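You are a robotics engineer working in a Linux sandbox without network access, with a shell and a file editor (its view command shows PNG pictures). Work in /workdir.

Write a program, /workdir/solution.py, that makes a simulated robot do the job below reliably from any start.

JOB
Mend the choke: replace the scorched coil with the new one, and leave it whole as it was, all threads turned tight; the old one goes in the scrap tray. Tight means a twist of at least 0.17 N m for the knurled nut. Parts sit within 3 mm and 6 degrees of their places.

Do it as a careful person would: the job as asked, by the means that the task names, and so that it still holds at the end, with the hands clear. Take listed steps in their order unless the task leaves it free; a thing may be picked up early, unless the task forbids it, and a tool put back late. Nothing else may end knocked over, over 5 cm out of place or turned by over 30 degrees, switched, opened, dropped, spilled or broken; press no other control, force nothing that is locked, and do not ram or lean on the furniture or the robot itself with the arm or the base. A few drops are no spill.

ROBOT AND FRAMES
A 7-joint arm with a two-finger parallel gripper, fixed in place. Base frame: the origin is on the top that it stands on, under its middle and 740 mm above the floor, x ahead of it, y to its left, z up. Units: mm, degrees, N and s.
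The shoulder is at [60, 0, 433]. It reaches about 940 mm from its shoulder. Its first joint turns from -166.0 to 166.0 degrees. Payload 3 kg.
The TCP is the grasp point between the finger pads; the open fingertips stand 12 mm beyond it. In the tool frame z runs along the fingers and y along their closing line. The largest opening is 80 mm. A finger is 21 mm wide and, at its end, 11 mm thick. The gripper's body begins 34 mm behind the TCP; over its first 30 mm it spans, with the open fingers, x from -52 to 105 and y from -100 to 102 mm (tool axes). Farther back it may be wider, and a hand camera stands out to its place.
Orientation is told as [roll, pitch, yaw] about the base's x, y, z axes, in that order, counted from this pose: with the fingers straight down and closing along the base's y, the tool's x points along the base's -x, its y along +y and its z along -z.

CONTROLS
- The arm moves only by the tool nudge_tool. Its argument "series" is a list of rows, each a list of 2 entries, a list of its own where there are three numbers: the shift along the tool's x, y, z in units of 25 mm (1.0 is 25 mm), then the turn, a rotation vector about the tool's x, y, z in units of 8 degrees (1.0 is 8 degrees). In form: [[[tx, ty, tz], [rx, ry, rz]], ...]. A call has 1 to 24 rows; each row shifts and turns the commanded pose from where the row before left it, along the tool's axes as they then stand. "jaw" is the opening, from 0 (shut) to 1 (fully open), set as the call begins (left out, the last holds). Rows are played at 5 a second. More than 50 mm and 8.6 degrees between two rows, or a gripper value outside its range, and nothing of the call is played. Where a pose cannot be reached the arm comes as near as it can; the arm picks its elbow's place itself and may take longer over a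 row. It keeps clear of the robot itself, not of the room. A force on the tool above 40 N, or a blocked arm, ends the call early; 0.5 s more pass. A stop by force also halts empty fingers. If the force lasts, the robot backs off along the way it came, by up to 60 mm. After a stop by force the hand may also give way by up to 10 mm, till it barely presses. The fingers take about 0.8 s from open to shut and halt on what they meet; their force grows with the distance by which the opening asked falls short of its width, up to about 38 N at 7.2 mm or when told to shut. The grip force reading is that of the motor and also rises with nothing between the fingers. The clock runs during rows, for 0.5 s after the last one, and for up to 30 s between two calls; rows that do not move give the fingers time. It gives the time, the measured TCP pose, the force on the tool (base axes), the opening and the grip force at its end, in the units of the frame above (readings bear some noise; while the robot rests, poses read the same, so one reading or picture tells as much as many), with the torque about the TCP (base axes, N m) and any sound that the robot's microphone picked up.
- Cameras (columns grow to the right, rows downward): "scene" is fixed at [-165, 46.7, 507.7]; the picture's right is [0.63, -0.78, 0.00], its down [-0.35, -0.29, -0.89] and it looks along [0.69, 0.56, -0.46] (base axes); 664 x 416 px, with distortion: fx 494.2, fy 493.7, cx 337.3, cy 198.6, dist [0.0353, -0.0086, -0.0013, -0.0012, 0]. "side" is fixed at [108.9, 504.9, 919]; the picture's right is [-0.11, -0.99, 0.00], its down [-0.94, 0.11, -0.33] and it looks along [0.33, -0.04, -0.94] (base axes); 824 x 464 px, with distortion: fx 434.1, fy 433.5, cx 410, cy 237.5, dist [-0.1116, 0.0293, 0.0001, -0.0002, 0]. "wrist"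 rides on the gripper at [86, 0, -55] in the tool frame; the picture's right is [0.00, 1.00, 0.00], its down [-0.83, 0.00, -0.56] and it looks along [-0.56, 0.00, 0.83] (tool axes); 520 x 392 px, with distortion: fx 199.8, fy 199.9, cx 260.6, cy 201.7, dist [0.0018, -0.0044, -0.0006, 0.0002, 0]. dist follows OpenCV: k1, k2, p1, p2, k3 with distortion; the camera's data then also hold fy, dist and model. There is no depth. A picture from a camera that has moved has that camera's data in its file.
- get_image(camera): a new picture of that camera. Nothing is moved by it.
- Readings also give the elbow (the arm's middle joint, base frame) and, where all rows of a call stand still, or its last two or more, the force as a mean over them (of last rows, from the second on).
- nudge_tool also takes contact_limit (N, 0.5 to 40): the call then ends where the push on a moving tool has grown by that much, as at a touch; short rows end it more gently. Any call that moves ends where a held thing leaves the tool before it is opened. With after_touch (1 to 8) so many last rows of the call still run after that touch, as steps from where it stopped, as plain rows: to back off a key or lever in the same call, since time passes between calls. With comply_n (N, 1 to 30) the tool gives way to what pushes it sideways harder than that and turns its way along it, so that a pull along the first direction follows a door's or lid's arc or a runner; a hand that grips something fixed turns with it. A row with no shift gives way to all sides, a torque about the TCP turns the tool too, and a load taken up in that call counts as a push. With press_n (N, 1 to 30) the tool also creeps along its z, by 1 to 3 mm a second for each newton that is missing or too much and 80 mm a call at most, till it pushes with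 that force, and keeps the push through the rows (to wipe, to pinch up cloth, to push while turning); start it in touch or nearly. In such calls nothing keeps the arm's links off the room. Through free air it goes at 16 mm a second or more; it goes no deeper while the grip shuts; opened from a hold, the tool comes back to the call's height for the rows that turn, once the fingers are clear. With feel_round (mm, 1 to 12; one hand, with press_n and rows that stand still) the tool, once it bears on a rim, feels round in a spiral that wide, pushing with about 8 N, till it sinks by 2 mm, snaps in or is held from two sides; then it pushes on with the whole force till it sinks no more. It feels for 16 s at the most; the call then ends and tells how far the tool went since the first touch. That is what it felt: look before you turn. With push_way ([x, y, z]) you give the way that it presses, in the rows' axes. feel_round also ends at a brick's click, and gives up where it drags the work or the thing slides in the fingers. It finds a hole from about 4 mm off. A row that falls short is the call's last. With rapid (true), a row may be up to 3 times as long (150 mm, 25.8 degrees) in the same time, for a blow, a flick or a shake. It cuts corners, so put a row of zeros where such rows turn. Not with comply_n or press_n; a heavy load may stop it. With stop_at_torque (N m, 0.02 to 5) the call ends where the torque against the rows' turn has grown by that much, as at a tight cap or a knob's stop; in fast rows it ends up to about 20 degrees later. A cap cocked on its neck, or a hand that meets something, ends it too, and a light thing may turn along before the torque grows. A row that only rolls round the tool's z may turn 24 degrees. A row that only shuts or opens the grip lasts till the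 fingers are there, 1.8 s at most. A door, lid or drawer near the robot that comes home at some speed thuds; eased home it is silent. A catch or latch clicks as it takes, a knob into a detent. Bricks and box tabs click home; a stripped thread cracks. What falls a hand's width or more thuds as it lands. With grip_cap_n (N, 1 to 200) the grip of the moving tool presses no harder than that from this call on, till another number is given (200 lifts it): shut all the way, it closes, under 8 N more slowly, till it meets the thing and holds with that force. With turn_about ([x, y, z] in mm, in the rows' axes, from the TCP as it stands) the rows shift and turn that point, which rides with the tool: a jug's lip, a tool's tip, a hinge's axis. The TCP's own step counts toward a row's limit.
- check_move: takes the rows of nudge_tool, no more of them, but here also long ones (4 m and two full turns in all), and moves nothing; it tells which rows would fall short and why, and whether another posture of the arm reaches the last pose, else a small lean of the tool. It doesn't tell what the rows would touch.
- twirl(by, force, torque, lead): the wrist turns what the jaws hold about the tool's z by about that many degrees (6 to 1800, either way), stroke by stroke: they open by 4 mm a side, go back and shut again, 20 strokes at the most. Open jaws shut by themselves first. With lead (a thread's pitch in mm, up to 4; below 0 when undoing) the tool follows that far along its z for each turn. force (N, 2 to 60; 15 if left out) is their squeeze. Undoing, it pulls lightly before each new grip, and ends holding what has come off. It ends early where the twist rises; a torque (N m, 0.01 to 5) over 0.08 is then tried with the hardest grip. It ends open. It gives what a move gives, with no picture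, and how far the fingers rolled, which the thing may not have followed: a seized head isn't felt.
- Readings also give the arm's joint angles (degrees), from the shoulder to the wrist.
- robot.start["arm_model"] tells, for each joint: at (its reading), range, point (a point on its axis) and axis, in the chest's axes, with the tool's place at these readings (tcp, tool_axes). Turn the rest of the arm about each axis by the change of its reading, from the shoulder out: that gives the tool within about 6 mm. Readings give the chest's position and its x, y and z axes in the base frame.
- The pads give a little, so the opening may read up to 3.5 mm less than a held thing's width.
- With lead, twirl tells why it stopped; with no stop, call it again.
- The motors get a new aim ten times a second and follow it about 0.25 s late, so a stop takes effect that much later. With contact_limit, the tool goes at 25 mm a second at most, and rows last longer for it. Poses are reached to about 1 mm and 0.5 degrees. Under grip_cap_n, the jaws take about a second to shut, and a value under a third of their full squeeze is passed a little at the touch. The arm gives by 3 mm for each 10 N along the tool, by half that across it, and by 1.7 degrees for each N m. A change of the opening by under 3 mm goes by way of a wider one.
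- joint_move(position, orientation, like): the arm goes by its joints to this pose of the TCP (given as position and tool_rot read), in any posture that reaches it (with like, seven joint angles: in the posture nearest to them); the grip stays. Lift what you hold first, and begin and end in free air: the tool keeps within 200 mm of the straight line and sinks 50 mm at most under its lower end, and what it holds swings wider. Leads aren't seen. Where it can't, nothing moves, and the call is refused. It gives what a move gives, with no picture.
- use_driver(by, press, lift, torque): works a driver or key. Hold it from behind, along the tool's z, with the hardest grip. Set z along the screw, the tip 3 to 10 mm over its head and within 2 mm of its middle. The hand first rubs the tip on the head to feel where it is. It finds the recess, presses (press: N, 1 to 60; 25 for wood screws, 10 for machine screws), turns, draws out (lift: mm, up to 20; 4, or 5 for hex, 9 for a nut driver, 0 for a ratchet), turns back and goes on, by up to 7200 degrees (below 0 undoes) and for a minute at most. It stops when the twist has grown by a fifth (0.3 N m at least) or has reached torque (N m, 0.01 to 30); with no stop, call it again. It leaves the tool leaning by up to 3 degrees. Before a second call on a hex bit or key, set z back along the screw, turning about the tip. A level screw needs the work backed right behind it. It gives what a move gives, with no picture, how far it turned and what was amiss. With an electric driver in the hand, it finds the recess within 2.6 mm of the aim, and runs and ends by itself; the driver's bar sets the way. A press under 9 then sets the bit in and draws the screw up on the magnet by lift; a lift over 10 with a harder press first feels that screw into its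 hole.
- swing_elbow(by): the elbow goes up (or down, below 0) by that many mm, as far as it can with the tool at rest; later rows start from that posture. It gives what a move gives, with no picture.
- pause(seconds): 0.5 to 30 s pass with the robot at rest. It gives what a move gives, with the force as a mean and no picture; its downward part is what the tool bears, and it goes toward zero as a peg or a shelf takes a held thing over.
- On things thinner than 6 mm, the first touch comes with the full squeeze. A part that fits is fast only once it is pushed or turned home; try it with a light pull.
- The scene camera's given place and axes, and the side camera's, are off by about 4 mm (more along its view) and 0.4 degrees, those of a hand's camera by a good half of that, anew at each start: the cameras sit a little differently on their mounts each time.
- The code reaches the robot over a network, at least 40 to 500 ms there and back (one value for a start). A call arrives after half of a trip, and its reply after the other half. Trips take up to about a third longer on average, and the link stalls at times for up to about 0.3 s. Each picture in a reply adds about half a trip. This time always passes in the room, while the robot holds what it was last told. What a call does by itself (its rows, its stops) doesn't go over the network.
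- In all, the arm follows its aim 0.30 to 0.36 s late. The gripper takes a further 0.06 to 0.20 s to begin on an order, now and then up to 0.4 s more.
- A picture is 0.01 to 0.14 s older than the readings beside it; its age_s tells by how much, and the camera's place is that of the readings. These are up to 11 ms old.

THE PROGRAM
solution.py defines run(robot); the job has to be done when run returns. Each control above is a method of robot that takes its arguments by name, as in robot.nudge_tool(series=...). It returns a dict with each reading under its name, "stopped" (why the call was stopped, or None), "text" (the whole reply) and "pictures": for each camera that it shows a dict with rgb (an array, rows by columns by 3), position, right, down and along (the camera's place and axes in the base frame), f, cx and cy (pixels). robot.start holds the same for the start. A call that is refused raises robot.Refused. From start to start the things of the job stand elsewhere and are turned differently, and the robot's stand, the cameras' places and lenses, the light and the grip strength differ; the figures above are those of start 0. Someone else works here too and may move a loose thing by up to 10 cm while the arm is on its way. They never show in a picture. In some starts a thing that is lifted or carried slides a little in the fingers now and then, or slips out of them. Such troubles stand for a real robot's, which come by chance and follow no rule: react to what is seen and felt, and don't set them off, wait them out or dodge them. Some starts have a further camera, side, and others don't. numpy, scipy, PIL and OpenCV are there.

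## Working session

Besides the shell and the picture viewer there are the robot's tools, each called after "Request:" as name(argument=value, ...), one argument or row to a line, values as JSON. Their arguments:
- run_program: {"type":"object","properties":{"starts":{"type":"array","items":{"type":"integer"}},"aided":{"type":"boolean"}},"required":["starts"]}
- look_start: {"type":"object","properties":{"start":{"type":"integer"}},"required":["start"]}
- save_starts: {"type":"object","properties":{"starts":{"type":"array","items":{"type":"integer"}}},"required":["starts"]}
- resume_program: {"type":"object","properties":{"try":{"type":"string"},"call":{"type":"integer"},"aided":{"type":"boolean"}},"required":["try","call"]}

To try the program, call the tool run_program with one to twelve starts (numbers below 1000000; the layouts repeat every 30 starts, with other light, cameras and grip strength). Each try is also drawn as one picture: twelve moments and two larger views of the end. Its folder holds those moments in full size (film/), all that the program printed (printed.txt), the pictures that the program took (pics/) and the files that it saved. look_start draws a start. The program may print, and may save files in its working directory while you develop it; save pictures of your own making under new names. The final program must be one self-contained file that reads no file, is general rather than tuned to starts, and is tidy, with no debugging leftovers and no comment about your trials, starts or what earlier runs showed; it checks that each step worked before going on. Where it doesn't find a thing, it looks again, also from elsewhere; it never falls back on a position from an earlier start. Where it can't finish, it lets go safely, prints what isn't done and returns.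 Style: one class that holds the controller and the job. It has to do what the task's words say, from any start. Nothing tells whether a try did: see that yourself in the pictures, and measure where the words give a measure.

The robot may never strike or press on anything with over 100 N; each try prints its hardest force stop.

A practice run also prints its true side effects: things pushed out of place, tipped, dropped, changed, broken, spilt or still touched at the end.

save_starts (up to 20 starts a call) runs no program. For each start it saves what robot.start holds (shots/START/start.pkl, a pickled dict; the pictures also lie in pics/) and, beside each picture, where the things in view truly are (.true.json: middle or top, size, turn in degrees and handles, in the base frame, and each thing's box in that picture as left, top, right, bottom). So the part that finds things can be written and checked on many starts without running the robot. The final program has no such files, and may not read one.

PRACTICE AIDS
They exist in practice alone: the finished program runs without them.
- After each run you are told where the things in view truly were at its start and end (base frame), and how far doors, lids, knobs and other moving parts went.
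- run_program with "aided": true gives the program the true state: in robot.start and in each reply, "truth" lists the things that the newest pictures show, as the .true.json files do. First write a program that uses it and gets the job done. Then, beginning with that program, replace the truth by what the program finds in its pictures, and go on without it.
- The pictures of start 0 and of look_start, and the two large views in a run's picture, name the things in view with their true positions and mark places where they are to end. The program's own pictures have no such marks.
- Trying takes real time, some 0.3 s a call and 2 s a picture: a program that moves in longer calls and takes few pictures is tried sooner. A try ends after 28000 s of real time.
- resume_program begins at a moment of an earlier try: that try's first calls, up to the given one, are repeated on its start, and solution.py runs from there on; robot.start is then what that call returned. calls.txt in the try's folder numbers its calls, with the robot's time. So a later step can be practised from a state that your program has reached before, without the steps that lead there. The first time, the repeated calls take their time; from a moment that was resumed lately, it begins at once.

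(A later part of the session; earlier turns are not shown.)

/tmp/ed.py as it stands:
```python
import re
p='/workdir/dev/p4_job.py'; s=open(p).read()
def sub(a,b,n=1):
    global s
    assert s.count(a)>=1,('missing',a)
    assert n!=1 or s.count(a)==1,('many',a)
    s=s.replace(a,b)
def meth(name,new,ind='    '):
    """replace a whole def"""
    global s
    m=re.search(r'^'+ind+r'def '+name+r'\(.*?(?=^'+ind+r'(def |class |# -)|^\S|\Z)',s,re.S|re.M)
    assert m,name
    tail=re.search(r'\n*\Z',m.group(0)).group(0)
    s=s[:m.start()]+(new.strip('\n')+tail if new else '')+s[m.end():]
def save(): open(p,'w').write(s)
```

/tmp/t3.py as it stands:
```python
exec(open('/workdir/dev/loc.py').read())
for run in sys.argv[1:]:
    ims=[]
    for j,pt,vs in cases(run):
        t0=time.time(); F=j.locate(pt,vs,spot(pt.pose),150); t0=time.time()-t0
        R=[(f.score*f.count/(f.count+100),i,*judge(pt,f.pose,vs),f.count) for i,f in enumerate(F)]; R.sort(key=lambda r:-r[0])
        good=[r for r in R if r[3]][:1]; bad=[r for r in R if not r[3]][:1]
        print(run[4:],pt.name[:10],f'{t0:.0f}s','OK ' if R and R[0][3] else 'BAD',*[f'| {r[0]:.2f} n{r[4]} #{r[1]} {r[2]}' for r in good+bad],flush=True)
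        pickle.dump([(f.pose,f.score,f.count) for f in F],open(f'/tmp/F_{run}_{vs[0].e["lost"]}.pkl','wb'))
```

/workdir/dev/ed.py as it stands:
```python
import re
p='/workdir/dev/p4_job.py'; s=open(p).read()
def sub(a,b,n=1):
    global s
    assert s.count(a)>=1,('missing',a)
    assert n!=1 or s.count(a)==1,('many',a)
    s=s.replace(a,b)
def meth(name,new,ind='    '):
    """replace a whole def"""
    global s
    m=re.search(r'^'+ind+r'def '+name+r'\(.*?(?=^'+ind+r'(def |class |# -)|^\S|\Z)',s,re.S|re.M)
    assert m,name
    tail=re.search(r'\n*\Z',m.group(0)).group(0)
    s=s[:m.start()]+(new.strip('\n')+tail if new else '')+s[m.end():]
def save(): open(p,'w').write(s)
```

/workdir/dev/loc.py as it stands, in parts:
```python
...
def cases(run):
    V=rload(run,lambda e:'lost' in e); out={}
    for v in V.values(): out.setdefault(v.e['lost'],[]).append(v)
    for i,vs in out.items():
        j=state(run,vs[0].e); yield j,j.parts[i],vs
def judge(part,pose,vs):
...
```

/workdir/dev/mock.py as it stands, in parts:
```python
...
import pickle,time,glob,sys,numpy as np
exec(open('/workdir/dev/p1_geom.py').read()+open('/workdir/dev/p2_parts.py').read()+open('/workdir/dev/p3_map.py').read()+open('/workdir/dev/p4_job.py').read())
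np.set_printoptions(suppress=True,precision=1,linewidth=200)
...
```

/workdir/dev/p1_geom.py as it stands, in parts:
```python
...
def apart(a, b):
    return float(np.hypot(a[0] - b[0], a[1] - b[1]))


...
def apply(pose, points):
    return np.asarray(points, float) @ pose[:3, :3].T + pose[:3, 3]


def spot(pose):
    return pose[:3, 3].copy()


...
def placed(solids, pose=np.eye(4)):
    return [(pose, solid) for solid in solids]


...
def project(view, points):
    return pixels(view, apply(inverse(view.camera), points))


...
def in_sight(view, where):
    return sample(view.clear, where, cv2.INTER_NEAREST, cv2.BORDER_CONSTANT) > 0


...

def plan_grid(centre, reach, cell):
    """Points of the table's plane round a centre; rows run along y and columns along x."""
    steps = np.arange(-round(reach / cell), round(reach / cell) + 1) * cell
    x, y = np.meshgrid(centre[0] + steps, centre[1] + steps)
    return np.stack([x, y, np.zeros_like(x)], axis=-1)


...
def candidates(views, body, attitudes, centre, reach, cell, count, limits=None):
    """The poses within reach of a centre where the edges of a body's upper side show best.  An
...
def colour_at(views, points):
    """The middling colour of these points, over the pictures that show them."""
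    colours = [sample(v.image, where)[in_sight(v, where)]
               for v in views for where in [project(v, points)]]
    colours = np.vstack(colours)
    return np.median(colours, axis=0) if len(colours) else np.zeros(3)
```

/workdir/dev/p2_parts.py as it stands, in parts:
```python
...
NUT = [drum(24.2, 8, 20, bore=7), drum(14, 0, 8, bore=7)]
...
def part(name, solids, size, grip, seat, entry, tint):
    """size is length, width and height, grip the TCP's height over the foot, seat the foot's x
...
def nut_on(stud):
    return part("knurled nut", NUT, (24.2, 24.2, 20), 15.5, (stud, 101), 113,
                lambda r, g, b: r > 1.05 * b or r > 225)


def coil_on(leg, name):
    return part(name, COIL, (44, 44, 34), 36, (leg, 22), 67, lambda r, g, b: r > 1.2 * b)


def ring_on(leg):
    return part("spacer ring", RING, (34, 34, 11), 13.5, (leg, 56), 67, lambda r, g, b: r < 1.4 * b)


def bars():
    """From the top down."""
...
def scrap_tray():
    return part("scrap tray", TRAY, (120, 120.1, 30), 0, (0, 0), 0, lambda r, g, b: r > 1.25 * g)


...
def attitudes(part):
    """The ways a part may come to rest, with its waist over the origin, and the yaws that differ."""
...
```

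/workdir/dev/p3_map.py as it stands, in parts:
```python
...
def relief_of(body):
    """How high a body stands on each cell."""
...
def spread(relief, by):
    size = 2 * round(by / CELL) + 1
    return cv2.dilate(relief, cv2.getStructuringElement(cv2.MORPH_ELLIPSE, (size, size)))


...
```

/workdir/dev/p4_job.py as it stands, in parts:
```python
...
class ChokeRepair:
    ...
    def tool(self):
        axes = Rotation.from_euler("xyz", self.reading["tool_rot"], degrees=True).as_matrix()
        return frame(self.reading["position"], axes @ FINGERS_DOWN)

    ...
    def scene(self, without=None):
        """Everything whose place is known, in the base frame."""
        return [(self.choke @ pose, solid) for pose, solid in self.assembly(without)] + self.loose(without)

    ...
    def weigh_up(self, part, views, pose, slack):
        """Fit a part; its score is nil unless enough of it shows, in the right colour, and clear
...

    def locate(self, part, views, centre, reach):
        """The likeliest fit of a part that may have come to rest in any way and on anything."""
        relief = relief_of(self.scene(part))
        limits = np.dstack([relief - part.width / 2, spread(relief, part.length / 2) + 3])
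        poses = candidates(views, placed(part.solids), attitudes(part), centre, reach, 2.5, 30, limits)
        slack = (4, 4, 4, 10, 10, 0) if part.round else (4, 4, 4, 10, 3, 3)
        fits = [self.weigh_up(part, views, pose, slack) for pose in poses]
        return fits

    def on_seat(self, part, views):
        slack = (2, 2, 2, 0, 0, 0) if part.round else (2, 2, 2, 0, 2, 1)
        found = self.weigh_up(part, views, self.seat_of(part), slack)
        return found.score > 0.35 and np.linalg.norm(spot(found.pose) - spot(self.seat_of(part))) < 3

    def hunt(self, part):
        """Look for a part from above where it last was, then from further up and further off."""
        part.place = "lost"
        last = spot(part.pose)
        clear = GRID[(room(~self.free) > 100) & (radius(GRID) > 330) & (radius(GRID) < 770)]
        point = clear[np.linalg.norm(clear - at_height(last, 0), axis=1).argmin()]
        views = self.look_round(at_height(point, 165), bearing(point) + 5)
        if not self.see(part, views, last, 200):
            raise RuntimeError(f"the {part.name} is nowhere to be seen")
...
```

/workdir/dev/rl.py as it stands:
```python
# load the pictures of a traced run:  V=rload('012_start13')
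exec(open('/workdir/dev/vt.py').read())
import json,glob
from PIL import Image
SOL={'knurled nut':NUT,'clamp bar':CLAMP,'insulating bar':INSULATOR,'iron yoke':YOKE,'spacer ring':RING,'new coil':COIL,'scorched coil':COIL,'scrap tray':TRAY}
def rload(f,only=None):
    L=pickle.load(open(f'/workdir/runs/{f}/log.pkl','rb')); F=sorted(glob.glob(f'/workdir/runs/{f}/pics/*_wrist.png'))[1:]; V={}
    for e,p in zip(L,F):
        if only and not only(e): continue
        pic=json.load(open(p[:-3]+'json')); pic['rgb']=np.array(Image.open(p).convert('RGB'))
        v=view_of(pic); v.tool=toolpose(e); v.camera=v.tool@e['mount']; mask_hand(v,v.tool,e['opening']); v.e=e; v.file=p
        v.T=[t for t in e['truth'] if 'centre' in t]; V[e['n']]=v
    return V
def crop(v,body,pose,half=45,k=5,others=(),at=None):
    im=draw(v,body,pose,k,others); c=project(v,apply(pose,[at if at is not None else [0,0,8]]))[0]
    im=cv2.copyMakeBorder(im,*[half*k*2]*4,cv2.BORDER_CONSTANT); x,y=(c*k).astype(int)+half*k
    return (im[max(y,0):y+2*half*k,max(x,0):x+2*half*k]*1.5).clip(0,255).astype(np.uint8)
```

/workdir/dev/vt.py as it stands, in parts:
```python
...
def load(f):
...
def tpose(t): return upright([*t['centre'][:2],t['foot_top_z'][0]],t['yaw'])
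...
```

```bash
cat /tmp/o1 /tmp/o2 | sed 's/\[ */[/g; s/  */ /g; s/start//; s/ err//g; s/ tilt//g' | awk '/BAD/{print;next}{print substr($0,1,115)}'
```

```text
6 knurled nu 12s BAD | 0.32 n370 #22 [-246.7 40.8 -0.5] 48/90 z 13
6 knurled nu 13s OK | 0.54 n403 #2 [0.3 0.1 -1.7] 130/131 z 24 | 0.37 n264 #1 [3.2 -2.3 -8.6] 23/131 z 24
6 clamp bar 59s OK | 0.71 n1068 #0 [0.3 -0.1 -1.9] 1/0 z 5 | 0.61 n1067 #1 [-5.1 -5.3 -1.9] 1/0 z 5
6 insulating 38s OK | 0.73 n798 #12 [-0.1 0.5 -1.1] 0/0 z 5 | 0.56 n799 #3 [-8.9 -14.6 -0.9] 0/0 z 5
6 iron yoke 43s BAD | 0.29 n675 #26 [-69.2 -29.5 -23.9] 82/66 z 42
6 spacer rin 15s OK | 0.63 n428 #0 [-0.3 0.1 -2.2] 0/0 z 6 | 0.42 n430 #11 [0.4 -0.6 4.6] 29/0 z 6
6 scorched c 14s OK | 0.68 n544 #0 [0.2 0.2 -1.4] 12/11 z 21 | 0.40 n574 #22 [-3.7 -1.9 -1.6] 11/11 z 21
6 new coil 8s OK | 0.70 n572 #0 [0.1 -0. -1.5] 1/0 z 17 | 0.26 n526 #16 [-6. -95.6 7.4] 53/0 z 17
9 knurled nu 16s OK | 0.51 n435 #1 [0.5 -0.1 -1. ] 179/180 z 10 | 0.31 n457 #11 [-69.7 39.9 11.1] 103/180 z 10
9 knurled nu 15s OK | 0.56 n443 #1 [-0.1 0.2 -0.9] 180/180 z 10 | 0.36 n438 #19 [0.1 -0.7 -0.1] 156/180 z 10
9 clamp bar 65s OK | 0.74 n1054 #0 [-0. 0.3 -0.6] 11/12 z 10 | 0.64 n1051 #3 [-1.8 7.6 -0.3] 11/12 z 10
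9 insulating 38s OK | 0.64 n799 #0 [-0.4 0.2 -1.3] 12/14 z 13 | 0.50 n793 #9 [-7.9 9.5 -2.2] 12/14 z 13
9 iron yoke 41s OK | 0.61 n809 #12 [-0.5 -0.3 -1.4] 5/5 z 14 | 0.48 n819 #5 [8.3 -16.1 0. ] 5/5 z 14
9 spacer rin 13s OK | 0.56 n429 #6 [0.3 0.2 -0.5] 21/20 z 19 | 0.35 n429 #19 [0. -0.1 0.8] 35/20 z 19
9 scorched c 14s BAD | 0.30 n439 #9 [69.2 -130.7 6.6] 44/0 z 17
9 new coil 15s OK | 0.61 n567 #5 [-0.4 -0.4 -0.3] 22/23 z 32 | 0.31 n570 #20 [6.1 3.3 1.8] 14/23 z 32
11 knurled nu 12s OK | 0.48 n314 #4 [-1. -0.1 -0.2] 57/55 z 12 | 0.44 n288 #16 [-139.4 -11.3 -4. ] 33/0 z 111
11 knurled nu 13s OK | 0.50 n311 #1 [-0.5 0.4 0.6] 1/0 z 111 | 0.36 n331 #16 [1.8 -4.2 -2.6] 64/55 z 12
11 clamp bar 60s OK | 0.57 n820 #0 [0.2 0. 0.5] 0/0 z 96 | 0.52 n780 #15 [10.3 2. 0.4] 0/0 z 96
11 new coil 14s BAD | 0.29 n525 #19 [16.2 7.1 -1. ] 78/0 z 39
12 knurled nu 14s BAD | 0.38 n334 #5 [-123. -258.2 -91.5] 46/0 z 111
12 knurled nu 15s OK | 0.51 n363 #14 [0.5 -0.2 -0.8] 90/90 z 12 | 0.39 n342 #0 [49.3 -91.2 -3.9] 43/90 z 12
12 clamp bar 53s OK | 0.69 n820 #1 [-0.5 -0.6 -1.7] 1/0 z 5 | 0.60 n773 #4 [-12.3 -7.8 -2.1] 1/0 z 5
12 insulating 28s OK | 0.77 n788 #3 [-0.4 0. -0.9] 1/0 z 5 | 0.59 n798 #4 [7.8 8.8 -1. ] 1/0 z 5
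12 iron yoke 45s OK | 0.66 n809 #6 [-0.2 -0.6 -0.5] 1/0 z 17 | 0.53 n799 #21 [-15.3 -11. -0.5] 0/0 z 17
12 spacer rin 13s OK | 0.67 n428 #0 [-0.1 0.4 -2.1] 1/0 z 6 | 0.31 n448 #26 [5.7 -0.2 9.1] 67/0 z 6
12 scorched c 16s OK | 0.54 n525 #2 [0.1 0.2 -0.7] 90/90 z 32 | 0.39 n526 #0 [0.8 0.4 -3.7] 81/90 z 32
12 new coil 16s OK | 0.63 n566 #0 [0.2 0.5 0.1] 51/52 z 35 | 0.37 n536 #26 [-1.6 -2.5 -9.2] 21/52 z 35
14 knurled nu 14s OK | 0.50 n419 #2 [0.1 0. -0.6] 178/180 z 44 | 0.41 n271 #0 [0.3 -0.5 -8.4] 3/180 z 44
14 knurled nu 13s OK | 0.43 n307 #16 [0.6 -0.6 0.4] 56/56 z 11 | 0.31 n324 #6 [0.7 -35.7 -0.6] 54/56 z 11
14 clamp bar 42s OK | 0.65 n1072 #3 [0.4 0. -1. ] 0/0 z 5 | 0.57 n1069 #2 [-5.4 -4.9 -1.1] 0/0 z 5
14 insulating 32s OK | 0.60 n662 #1 [-0.2 0.1 -1.2] 1/0 z 5 | 0.47 n674 #11 [9.3 7. -1.1] 1/0 z 5
14 iron yoke 30s OK | 0.54 n819 #0 [-0.7 1. -1. ] 3/0 z 7 | 0.42 n810 #11 [10. 6.9 -1.1] 2/0 z 7
14 spacer rin 11s OK | 0.59 n426 #0 [-0.3 -0.2 -1.9] 1/0 z 6 | 0.37 n365 #23 [32.3 -122.3 -43.7] 55/0 z 62
14 scorched c 14s OK | 0.55 n578 #0 [0.1 0.7 -1.1] 1/0 z 17 | 0.30 n501 #8 [0.8 0.3 33.9] 5/0 z 17
14 new coil 14s OK | 0.57 n576 #0 [-0.4 0.5 -1.3] 1/0 z 17 | 0.29 n534 #20 [-1.1 -10.4 11.9] 86/90 z 22
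15 knurled nu 13s BAD | 0.40 n450 #19 [-6.7 -14.1 2. ] 78/90 z 17
15 knurled nu 12s OK | 0.64 n436 #9 [0. 0.4 -0.4] 144/143 z 15 | 0.52 n289 #0 [-3. 3.7 -7.3] 33/143 z 15
15 clamp bar 62s OK | 0.72 n956 #0 [-0.1 0. -1.8] 0/0 z 5 | 0.62 n949 #3 [4.7 5.4 -2. ] 0/0 z 5
15 insulating 41s OK | 0.73 n753 #11 [-0.3 0.2 -1.4] 0/0 z 5 | 0.57 n757 #17 [-5.6 -3.8 -1.4] 0/0 z 5
15 iron yoke 44s OK | 0.67 n818 #0 [-0.1 0.7 -1.8] 22/24 z 12 | 0.51 n818 #28 [10.5 7.1 -2. ] 22/24 z 12
15 spacer rin 11s OK | 0.56 n444 #9 [-0.1 0.1 -0.8] 89/90 z 17 | 0.30 n434 #29 [6.2 64.2 -0.8] 75/90 z 17
15 scorched c 16s OK | 0.64 n568 #7 [0.1 0.2 -2.1] 33/35 z 32 | 0.46 n564 #2 [-0.7 -2. -3.7] 24/35 z 32
15 new coil 17s OK | 0.73 n548 #4 [0. 0.5 -1.3] 18/18 z 23 | 0.46 n525 #5 [-2. 1.1 -4.4] 9/18 z 23
17 knurled nu 15s BAD | 0.31 n439 #20 [-160.7 169.1 10.3] 69/180 z 10
17 knurled nu 16s OK | 0.43 n317 #24 [0.2 -0.3 -1. ] 95/93 z 20 | 0.40 n369 #15 [-3.6 6.6 -1.6] 83/93 z 20
17 clamp bar 67s OK | 0.76 n1038 #1 [-0.2 0.6 -1.6] 0/0 z 5 | 0.67 n1031 #9 [-5. -5.3 -1.8] 0/0 z 5
17 insulating 40s OK | 0.68 n757 #0 [-0.2 0.3 -1.8] 2/0 z 5 | 0.55 n762 #4 [-4. -4.7 -1.8] 1/0 z 5
17 iron yoke 37s OK | 0.63 n768 #7 [0.2 0. -2. ] 0/0 z 7 | 0.32 n745 #19 [-53.1 -102.7 5.9] 83/0 z 7
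17 spacer rin 14s OK | 0.62 n412 #0 [0.3 0.1 -1.3] 42/41 z 15 | 0.37 n347 #3 [0.5 -0.2 -5.8] 11/41 z 15
17 scorched c 14s OK | 0.48 n542 #4 [0.5 -0.2 -1.9] 81/81 z 28 | 0.24 n586 #2 [-38.6 -10.4 1. ] 70/81 z 28
17 new coil 14s OK | 0.63 n580 #6 [-0.1 0.9 -3. ] 25/26 z 25 | 0.34 n575 #3 [2.1 1.8 -5.8] 16/26 z 25
19 knurled nu 16s BAD | 0.34 n419 #15 [-2.3 -1.1 -1.2] 85/90 z 13 | 0.39 n345 #21 [96.9 1.9 -83.2] 45/0 z 111
19 knurled nu 16s OK | 0.59 n445 #1 [0.2 -0.1 -0.6] 180/180 z 10 | 0.37 n368 #29 [98.6 138.5 9.5] 40/180 z 10
19 clamp bar 58s OK | 0.76 n1068 #0 [-0. -0.5 -1.2] 1/0 z 5 | 0.67 n1067 #2 [-5.2 -6. -1.3] 1/0 z 5
19 insulating 42s OK | 0.70 n786 #0 [-0.4 0.3 -0.7] 6/5 z 9 | 0.57 n794 #3 [12.9 11.4 -1.5] 6/5 z 9
19 iron yoke 31s OK | 0.60 n818 #5 [0.2 -0. -1. ] 29/26 z 12 | 0.44 n819 #18 [-6.8 -9.9 -0.9] 29/26 z 12
19 spacer rin 9s OK | 0.62 n347 #0 [-0.6 0. -1.5] 1/0 z 14 | 0.40 n389 #19 [-0.3 -0.2 0.1] 35/0 z 14
19 scorched c 12s OK | 0.54 n542 #1 [0.8 0.6 -1.5] 84/84 z 31 | 0.41 n583 #19 [-1.4 0.3 -3.7] 84/84 z 31
19 new coil 13s OK | 0.54 n585 #20 [-0.3 -0.4 -0.7] 90/90 z 32 | 0.33 n524 #15 [-29.4 -0.3 -2.9] 77/90 z 32
20 knurled nu 14s OK | 0.51 n399 #1 [0.1 0.3 -1. ] 145/147 z 15 | 0.39 n385 #8 [161. -146.6 -7.2] 45/147 z 15
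20 knurled nu 14s OK | 0.55 n404 #1 [-0.2 0.7 -1.4] 148/147 z 15 | 0.37 n374 #24 [-0.8 1.2 -6. ] 91/147 z 15
20 clamp bar 60s OK | 0.67 n1072 #0 [0.3 -0.4 -1.4] 2/0 z 5 | 0.56 n1071 #1 [0.9 7.1 -1.5] 2/0 z 5
20 insulating 33s OK | 0.70 n775 #2 [0.5 0.8 -1.2] 0/0 z 5 | 0.55 n786 #8 [-5.1 -9.8 -1. ] 1/0 z 5
20 iron yoke 31s OK | 0.62 n818 #3 [0.2 -0.2 -0.7] 15/14 z 29 | 0.48 n818 #7 [-1.5 -16.6 -4.8] 15/14 z 29
20 spacer rin 10s OK | 0.65 n404 #0 [-0.4 -0.1 -2.1] 15/14 z 10 | 0.46 n413 #6 [-0.5 -0.3 -4.1] 10/14 z 10
20 scorched c 14s OK | 0.64 n573 #1 [0.2 0.5 -1.1] 25/25 z 32 | 0.35 n573 #10 [3.5 4.1 -0.3] 9/25 z 32
20 new coil 11s OK | 0.67 n552 #2 [0.4 0. -1.1] 14/14 z 22 | 0.42 n549 #19 [-3.5 -0.4 -0.8] 7/14 z 22
```

```bash
cd /workdir && cat > /tmp/t4.py <<'E'
exec(open('/workdir/dev/loc.py').read())
rows=[]
for run,idx in (('019_start19',0),('019_start12',1),('019_start17',1),('019_start14',1),('019_start15',0)):
    for j,pt,vs in cases(run):
        if j.parts[idx] is not pt: continue
        F=pickle.load(open(f'/tmp/F_{run}_{idx}.pkl','rb')); G=[f for f in F if judge(pt,f[0],vs)[1]] or F
        f=max(G,key=lambda f:f[1]*f[2]/(f[2]+100)); 
        r=[]
        for v in vs[:4]:
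            r.append(crop(v,placed(NUT),f[0],half=22,k=8,at=[0,0,10]))
        rows.append(np.hstack(r)); print(run,f[1],f[2])
cv2.imwrite('/tmp/a.png',np.vstack(rows))
E
python3 /tmp/t4.py
```

```text
019_start19 0.4252878277639271 419
019_start12 0.6506510123071628 363
019_start17 0.5702855430418193 317
019_start14 0.5662643325128948 307
019_start15 0.49294187282825314 450
```

View /tmp/a.png

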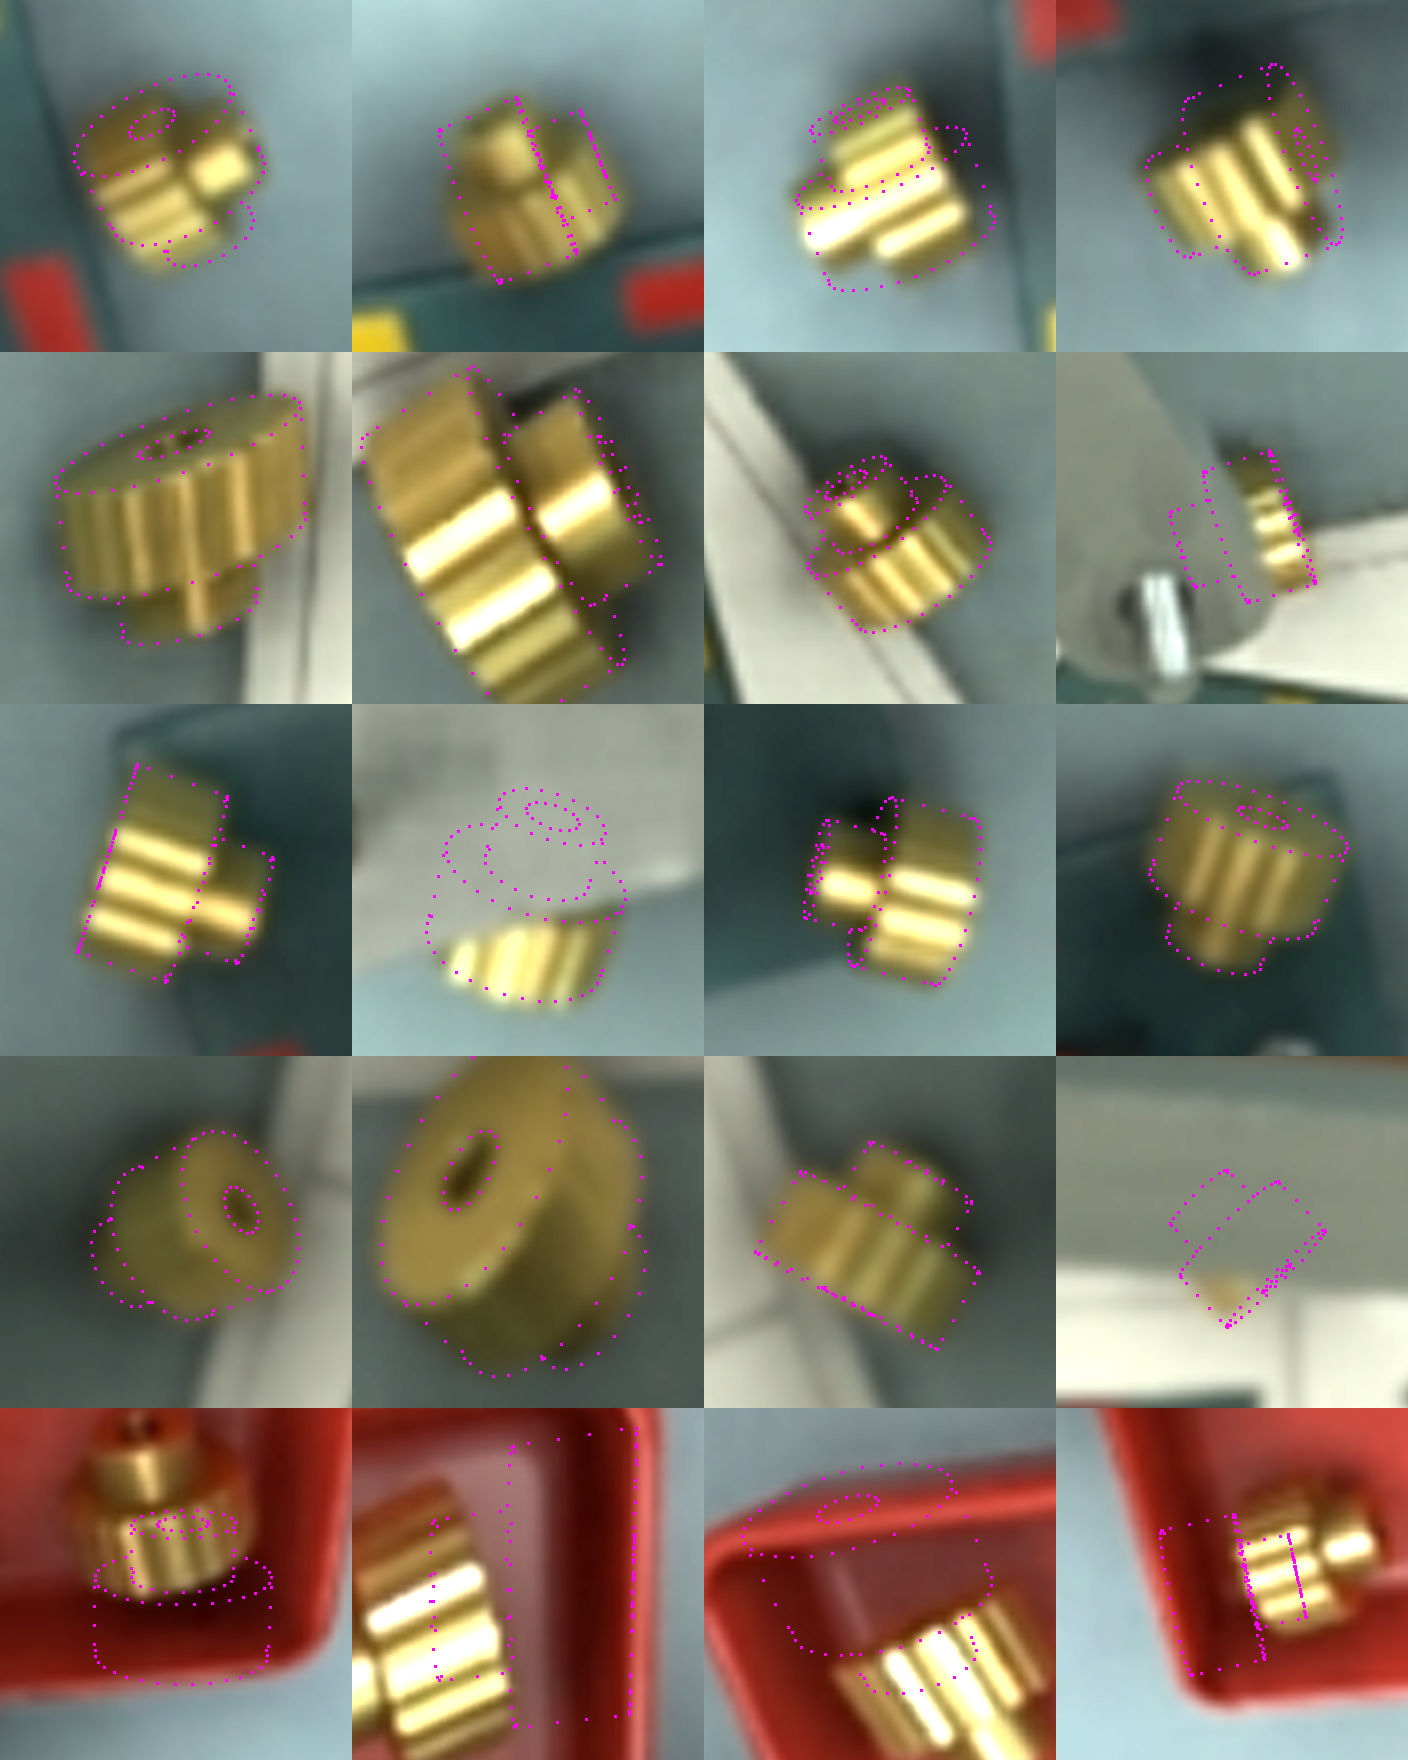

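```bash
cd /workdir && python3 - <<'E'
exec(open('dev/ed.py').read())
meth('locate','''
    def locate(self, part, views, centre, reach):
        """The best fits, at different places, of a part that may have come to rest in any way and
        on anything.  Glints can mislead as to how a round part lies, so those get a second search."""
        relief = relief_of(self.scene(part))
        limits = np.dstack([relief - part.width / 2, spread(relief, part.length / 2) + 3])
        slack = (4, 4, 4, 10, 10, 0) if part.round else (4, 4, 4, 10, 3, 3)

        def search(centre, reach):
            poses = candidates(views, placed(part.solids), attitudes(part), centre, reach, 2.5, 25, limits)
            fits = [self.weigh_up(part, views, pose, slack) for pose in poses]
            best = []
            for found in sorted(fits, key=merit, reverse=True):
                if found.score and all(apart(spot(found.pose), spot(other.pose)) > 25 for other in best):
                    best.append(found)
            return best[:3]

        fits = search(centre, reach)
        if part.round:
            fits = [max([found, *search(spot(found.pose), 20)], key=merit) for found in fits]
        return sorted(fits, key=merit, reverse=True)
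''')
save()
p='/workdir/dev/p1_geom.py'; s=open(p).read()
sub('''def plan_grid(''','''def merit(found):
    """A fit's score, discounted where little of the body shows."""
    return found.score * found.count / (found.count + 100)


def plan_grid(''')
save()
E
sed -i 's/        t0=time.time(); F=/        if not pt.threaded: continue\n        t0=time.time(); F=/' /tmp/t3.py
export OMP_NUM_THREADS=1; (python3 /tmp/t3.py 019_start6 019_start9 019_start11 019_start12 019_start14 > /tmp/o1 2>&1 &) ; python3 /tmp/t3.py 019_start15 019_start17 019_start19 019_start20 > /tmp/o2 2>&1; while pgrep -f t3.py >/dev/null; do sleep 3; done; cat /tmp/o1 /tmp/o2 | sed 's/\[ */[/g; s/  */ /g; s/start//; s/ err//g; s/ tilt//g'
```

```text
6 knurled nu 21s BAD | 0.33 n402 #0 [-248.9 25.7 5.2] 49/90 z 13
6 knurled nu 20s OK | 0.54 n403 #0 [0.3 0.1 -1.7] 130/131 z 24 | 0.35 n353 #1 [-157.4 -64.8 -4.2] 52/131 z 24
9 knurled nu 22s OK | 0.52 n436 #0 [0.5 -0.1 -1. ] 179/180 z 10 | 0.33 n437 #1 [-164.7 91. 10.2] 74/180 z 10
9 knurled nu 23s OK | 0.56 n443 #0 [-0.1 0.2 -0.9] 180/180 z 10 | 0.39 n381 #1 [118.8 -9.3 4.5] 57/180 z 10
11 knurled nu 26s OK | 0.48 n314 #0 [-1. -0.1 -0.2] 57/55 z 12 | 0.44 n288 #2 [-139.4 -11.3 -4. ] 33/0 z 111
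11 knurled nu 26s OK | 0.50 n310 #0 [-0.4 0.5 0.6] 2/0 z 111 | 0.36 n331 #1 [1.8 -4.2 -2.6] 64/55 z 12
12 knurled nu 21s BAD | 0.42 n318 #0 [-124. -259.8 -93.9] 45/0 z 111
12 knurled nu 13s OK | 0.51 n363 #0 [0.5 -0.2 -0.8] 90/90 z 12 | 0.39 n342 #1 [49.3 -91.2 -3.9] 43/90 z 12
14 knurled nu 14s OK | 0.50 n419 #0 [0.1 0. -0.6] 178/180 z 44 | 0.31 n468 #1 [-48.8 -44.6 -27.3] 72/180 z 44
14 knurled nu 13s OK | 0.43 n307 #0 [0.6 -0.6 0.4] 56/56 z 11 | 0.32 n426 #1 [0.1 -35.5 -1.7] 62/56 z 11
15 knurled nu 23s BAD | 0.40 n450 #0 [-6.7 -14.1 2. ] 78/90 z 17
15 knurled nu 19s OK | 0.64 n435 #0 [0.1 0.4 -0.6] 144/143 z 15 | 0.30 n393 #1 [73.7 75.5 10.6] 52/90 z 17
17 knurled nu 24s BAD | 0.31 n389 #0 [-71.6 -86.6 -33.4] 90/0 z 111
17 knurled nu 21s OK | 0.45 n339 #0 [0.1 -0.1 -0.9] 96/93 z 20
19 knurled nu 28s OK | 0.48 n425 #0 [0.1 0.3 -0.9] 92/90 z 13 | 0.40 n348 #1 [106.5 -1.9 -92.4] 60/0 z 111
19 knurled nu 25s OK | 0.59 n445 #0 [0.2 -0.1 -0.6] 180/180 z 10 | 0.37 n368 #1 [98.8 138.6 9.3] 40/180 z 10
20 knurled nu 19s OK | 0.51 n399 #0 [0.1 0.3 -1. ] 145/147 z 15 | 0.39 n385 #1 [161. -146.6 -7.2] 45/147 z 15
20 knurled nu 12s OK | 0.55 n406 #0 [-0.1 0.7 -1.4] 148/147 z 15 | 0.41 n360 #1 [-57.7 8.2 -1.8] 42/147 z 15
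```

```bash
cd /workdir && cat > /tmp/t4.py <<'E'
exec(open('/workdir/dev/loc.py').read())
r=[]
for run in sorted(glob.glob('runs/019_*')):
    run=run[5:]
    if '16' in run: continue
    for j,pt,vs in cases(run):
        if not pt.threaded: continue
        F=pickle.load(open(f'/tmp/F_{run}_{vs[0].e["lost"]}.pkl','rb'))
        for f in F:
            m=f[1]*f[2]/(f[2]+100); ok=judge(pt,f[0],vs)[1]; c=colour_at(vs,apply(f[0],pt.face))
            if ok: print('T',round(m,2),c.round(),end='; ')
            if not ok and m>.33:
                v=max(vs,key=lambda v:in_sight(v,project(v,apply(f[0],pt.points))).mean())
                im=crop(v,placed(NUT),f[0],half=30,k=4,at=[0,0,10]).copy(); cv2.putText(im,'%.2f %d/%d/%d'%(m,*c),(3,15),0,.55,(255,255,255),2); r.append(im)
r+=[0*r[0]]*(-len(r)%6)
cv2.imwrite('/tmp/a.png',np.vstack([np.hstack(r[i:i+6]) for i in range(0,len(r),6)]))
E
python3 /tmp/t4.py
```

```text
T 0.48 [77. 69. 42.]; T 0.48 [77. 69. 42.]; T 0.5 [91. 80. 44.]; T 0.51 [98. 90. 51.]; T 0.5 [134. 105.  50.]; T 0.43 [88. 84. 49.]; T 0.64 [56. 45. 21.]; T 0.45 [94. 89. 59.]; T 0.45 [94. 89. 60.]; T 0.48 [84. 74. 46.]; T 0.59 [144. 139.  93.]; T 0.51 [83. 80. 48.]; T 0.55 [120. 114.  70.]; T 0.54 [79. 68. 40.]; T 0.52 [79. 68. 39.]; T 0.56 [77. 65. 36.]; 
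```

View /tmp/a.png

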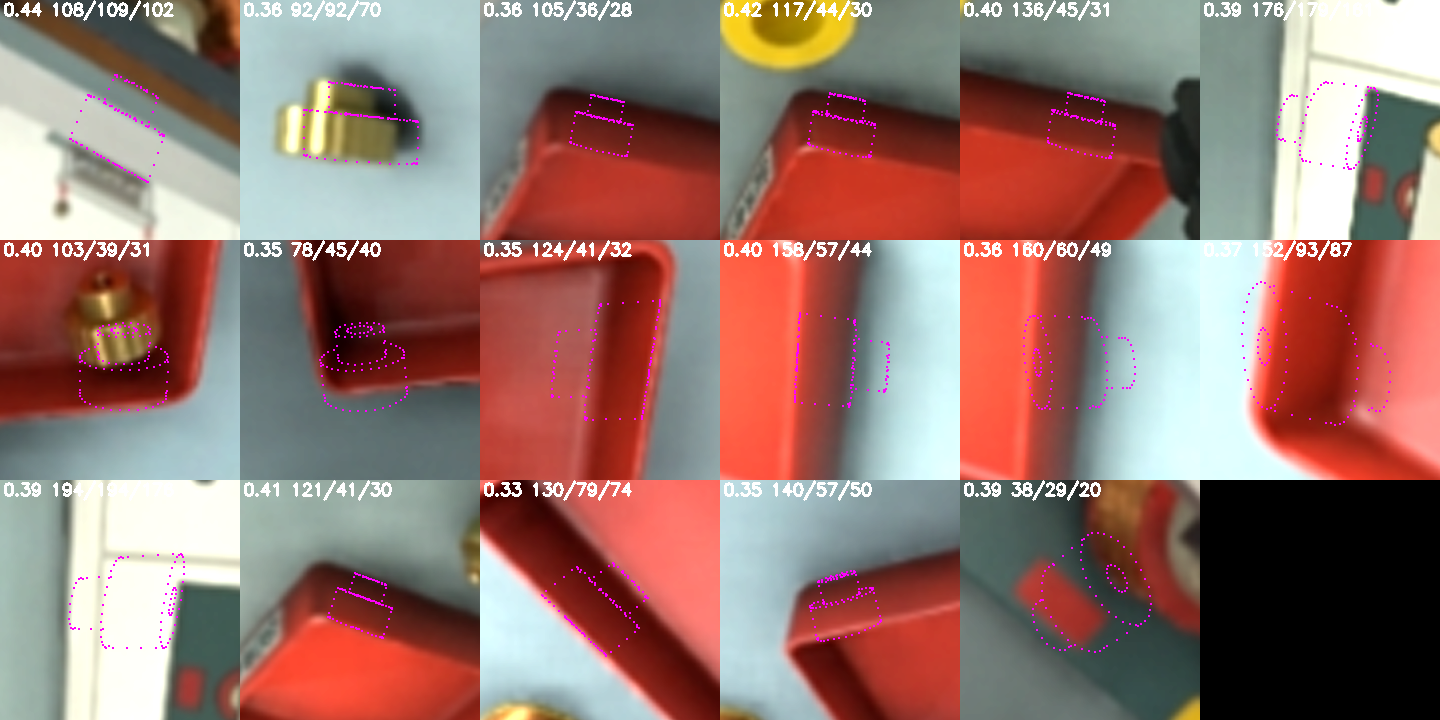

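```bash
cd /workdir && cat > /tmp/t5.py <<'E'
exec(open('/workdir/dev/loc.py').read())
P={'knurled nut':nut_on(0),'new coil':coil_on(0,''),'scorched coil':coil_on(0,''),'spacer ring':ring_on(0),'scrap tray':scrap_tray(),**{b.name:b for b in bars()}}
C={k:[] for k in P}
for run in sorted(glob.glob('runs/01[39]_*')):
    try: V=rload(run[5:])
    except Exception as e: print(run,e); continue
    for v in V.values():
        for t in v.T:
            if t['name'] in P and t['tilt']==0 and t['foot_top_z'][0]<5 and apart(t['centre'],spot(v.tool))<(90 if v.tool[2,3]<300 else 400) and v.e['opening']>5:
                pts=apply(tpose(t),P[t['name']].face)
                if in_sight(v,project(v,pts)).mean()>.8: C[t['name']].append(colour_at([v],pts))
for k,c in C.items():
    c=np.array(c)+.1; q=lambda x:np.percentile(x,[0,2,10,50,90,98,100]).round(2).tolist()
    print(k,len(c),'\n  r/g',q(c[:,0]/c[:,1]),'\n  g/b',q(c[:,1]/c[:,2]),'\n  r/b',q(c[:,0]/c[:,2]),'\n  g',q(c[:,1]))
    if 'nut' in k or 'coil' in k: print('  low g/b',c[np.argsort(c[:,1]/c[:,2])[:7]].round().tolist())
E
python3 /tmp/t5.py
```

```text
knurled nut 141 
  r/g [0.92, 0.98, 1.02, 1.11, 1.16, 1.2, 1.25] 
  g/b [0.96, 1.09, 1.37, 1.65, 1.84, 1.91, 1.96] 
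  r/b [0.88, 1.05, 1.43, 1.83, 2.05, 2.19, 2.33] 
  g [35.78, 60.28, 70.93, 114.78, 193.41, 219.61, 243.2]
  low g/b [[33.0, 36.0, 37.0], [126.0, 129.0, 123.0], [130.0, 132.0, 126.0], [86.0, 90.0, 82.0], [157.0, 157.0, 136.0], [90.0, 93.0, 78.0], [243.0, 243.0, 201.0]]
new coil 155 
  r/g [1.01, 1.03, 1.07, 1.13, 1.2, 1.21, 1.24] 
  g/b [1.71, 1.87, 2.04, 2.69, 4.66, 6.36, 7.66] 
  r/b [1.76, 1.98, 2.23, 3.05, 5.47, 7.53, 9.17] 
  g [82.62, 102.29, 117.68, 179.82, 222.73, 233.19, 249.86]
  low g/b [[241.0, 235.0, 137.0], [185.0, 154.0, 86.0], [249.0, 226.0, 123.0], [167.0, 162.0, 87.0], [246.0, 225.0, 120.0], [219.0, 204.0, 109.0], [210.0, 196.0, 104.0]]
scorched coil 6 
  r/g [1.21, 1.21, 1.21, 1.28, 1.36, 1.37, 1.37] 
  g/b [1.49, 1.51, 1.55, 1.66, 1.72, 1.72, 1.72] 
  r/b [1.99, 1.99, 2.02, 2.07, 2.22, 2.29, 2.31] 
  g [56.71, 57.4, 60.17, 68.58, 71.23, 72.03, 72.23]
  low g/b [[93.0, 68.0, 46.0], [89.0, 69.0, 43.0], [85.0, 70.0, 43.0], [92.0, 72.0, 43.0], [69.0, 57.0, 33.0], [85.0, 64.0, 37.0]]
spacer ring 61 
  r/g [0.96, 0.96, 0.98, 1.0, 1.09, 1.35, 1.35] 
  g/b [1.1, 1.1, 1.14, 1.2, 1.28, 1.63, 1.86] 
  r/b [1.08, 1.08, 1.12, 1.19, 1.48, 2.02, 2.47] 
  g [23.96, 25.55, 65.79, 143.04, 200.59, 212.89, 222.89]
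scrap tray 136 
  r/g [1.66, 1.77, 1.98, 2.32, 2.89, 3.23, 3.99] 
  g/b [1.01, 1.05, 1.09, 1.16, 1.27, 1.43, 1.59] 
  r/b [1.68, 2.05, 2.24, 2.65, 3.57, 4.23, 6.33] 
  g [24.95, 28.78, 39.58, 62.13, 85.9, 98.73, 110.27]
clamp bar 144 
  r/g [0.87, 0.9, 0.92, 0.98, 1.04, 1.09, 1.44] 
  g/b [0.98, 1.0, 1.01, 1.05, 1.12, 1.45, 2.27] 
  r/b [0.87, 0.9, 0.95, 1.02, 1.14, 1.64, 2.4] 
  g [46.2, 55.81, 82.81, 145.5, 229.26, 254.66, 254.89]
insulating bar 100 
  r/g [1.15, 1.39, 1.49, 1.58, 1.69, 1.72, 1.82] 
  g/b [1.16, 1.33, 1.46, 1.57, 1.85, 1.98, 2.05] 
  r/b [1.58, 1.85, 2.18, 2.46, 3.09, 3.41, 3.5] 
  g [30.56, 37.18, 50.54, 64.6, 83.8, 106.03, 109.02]
iron yoke 46 
  r/g [0.83, 0.83, 0.86, 0.93, 0.99, 1.02, 1.03] 
  g/b [0.93, 0.94, 0.95, 1.01, 1.03, 1.04, 1.05] 
  r/b [0.78, 0.81, 0.85, 0.91, 1.02, 1.04, 1.04] 
  g [36.64, 36.65, 44.31, 54.27, 80.39, 93.51, 109.15]
```

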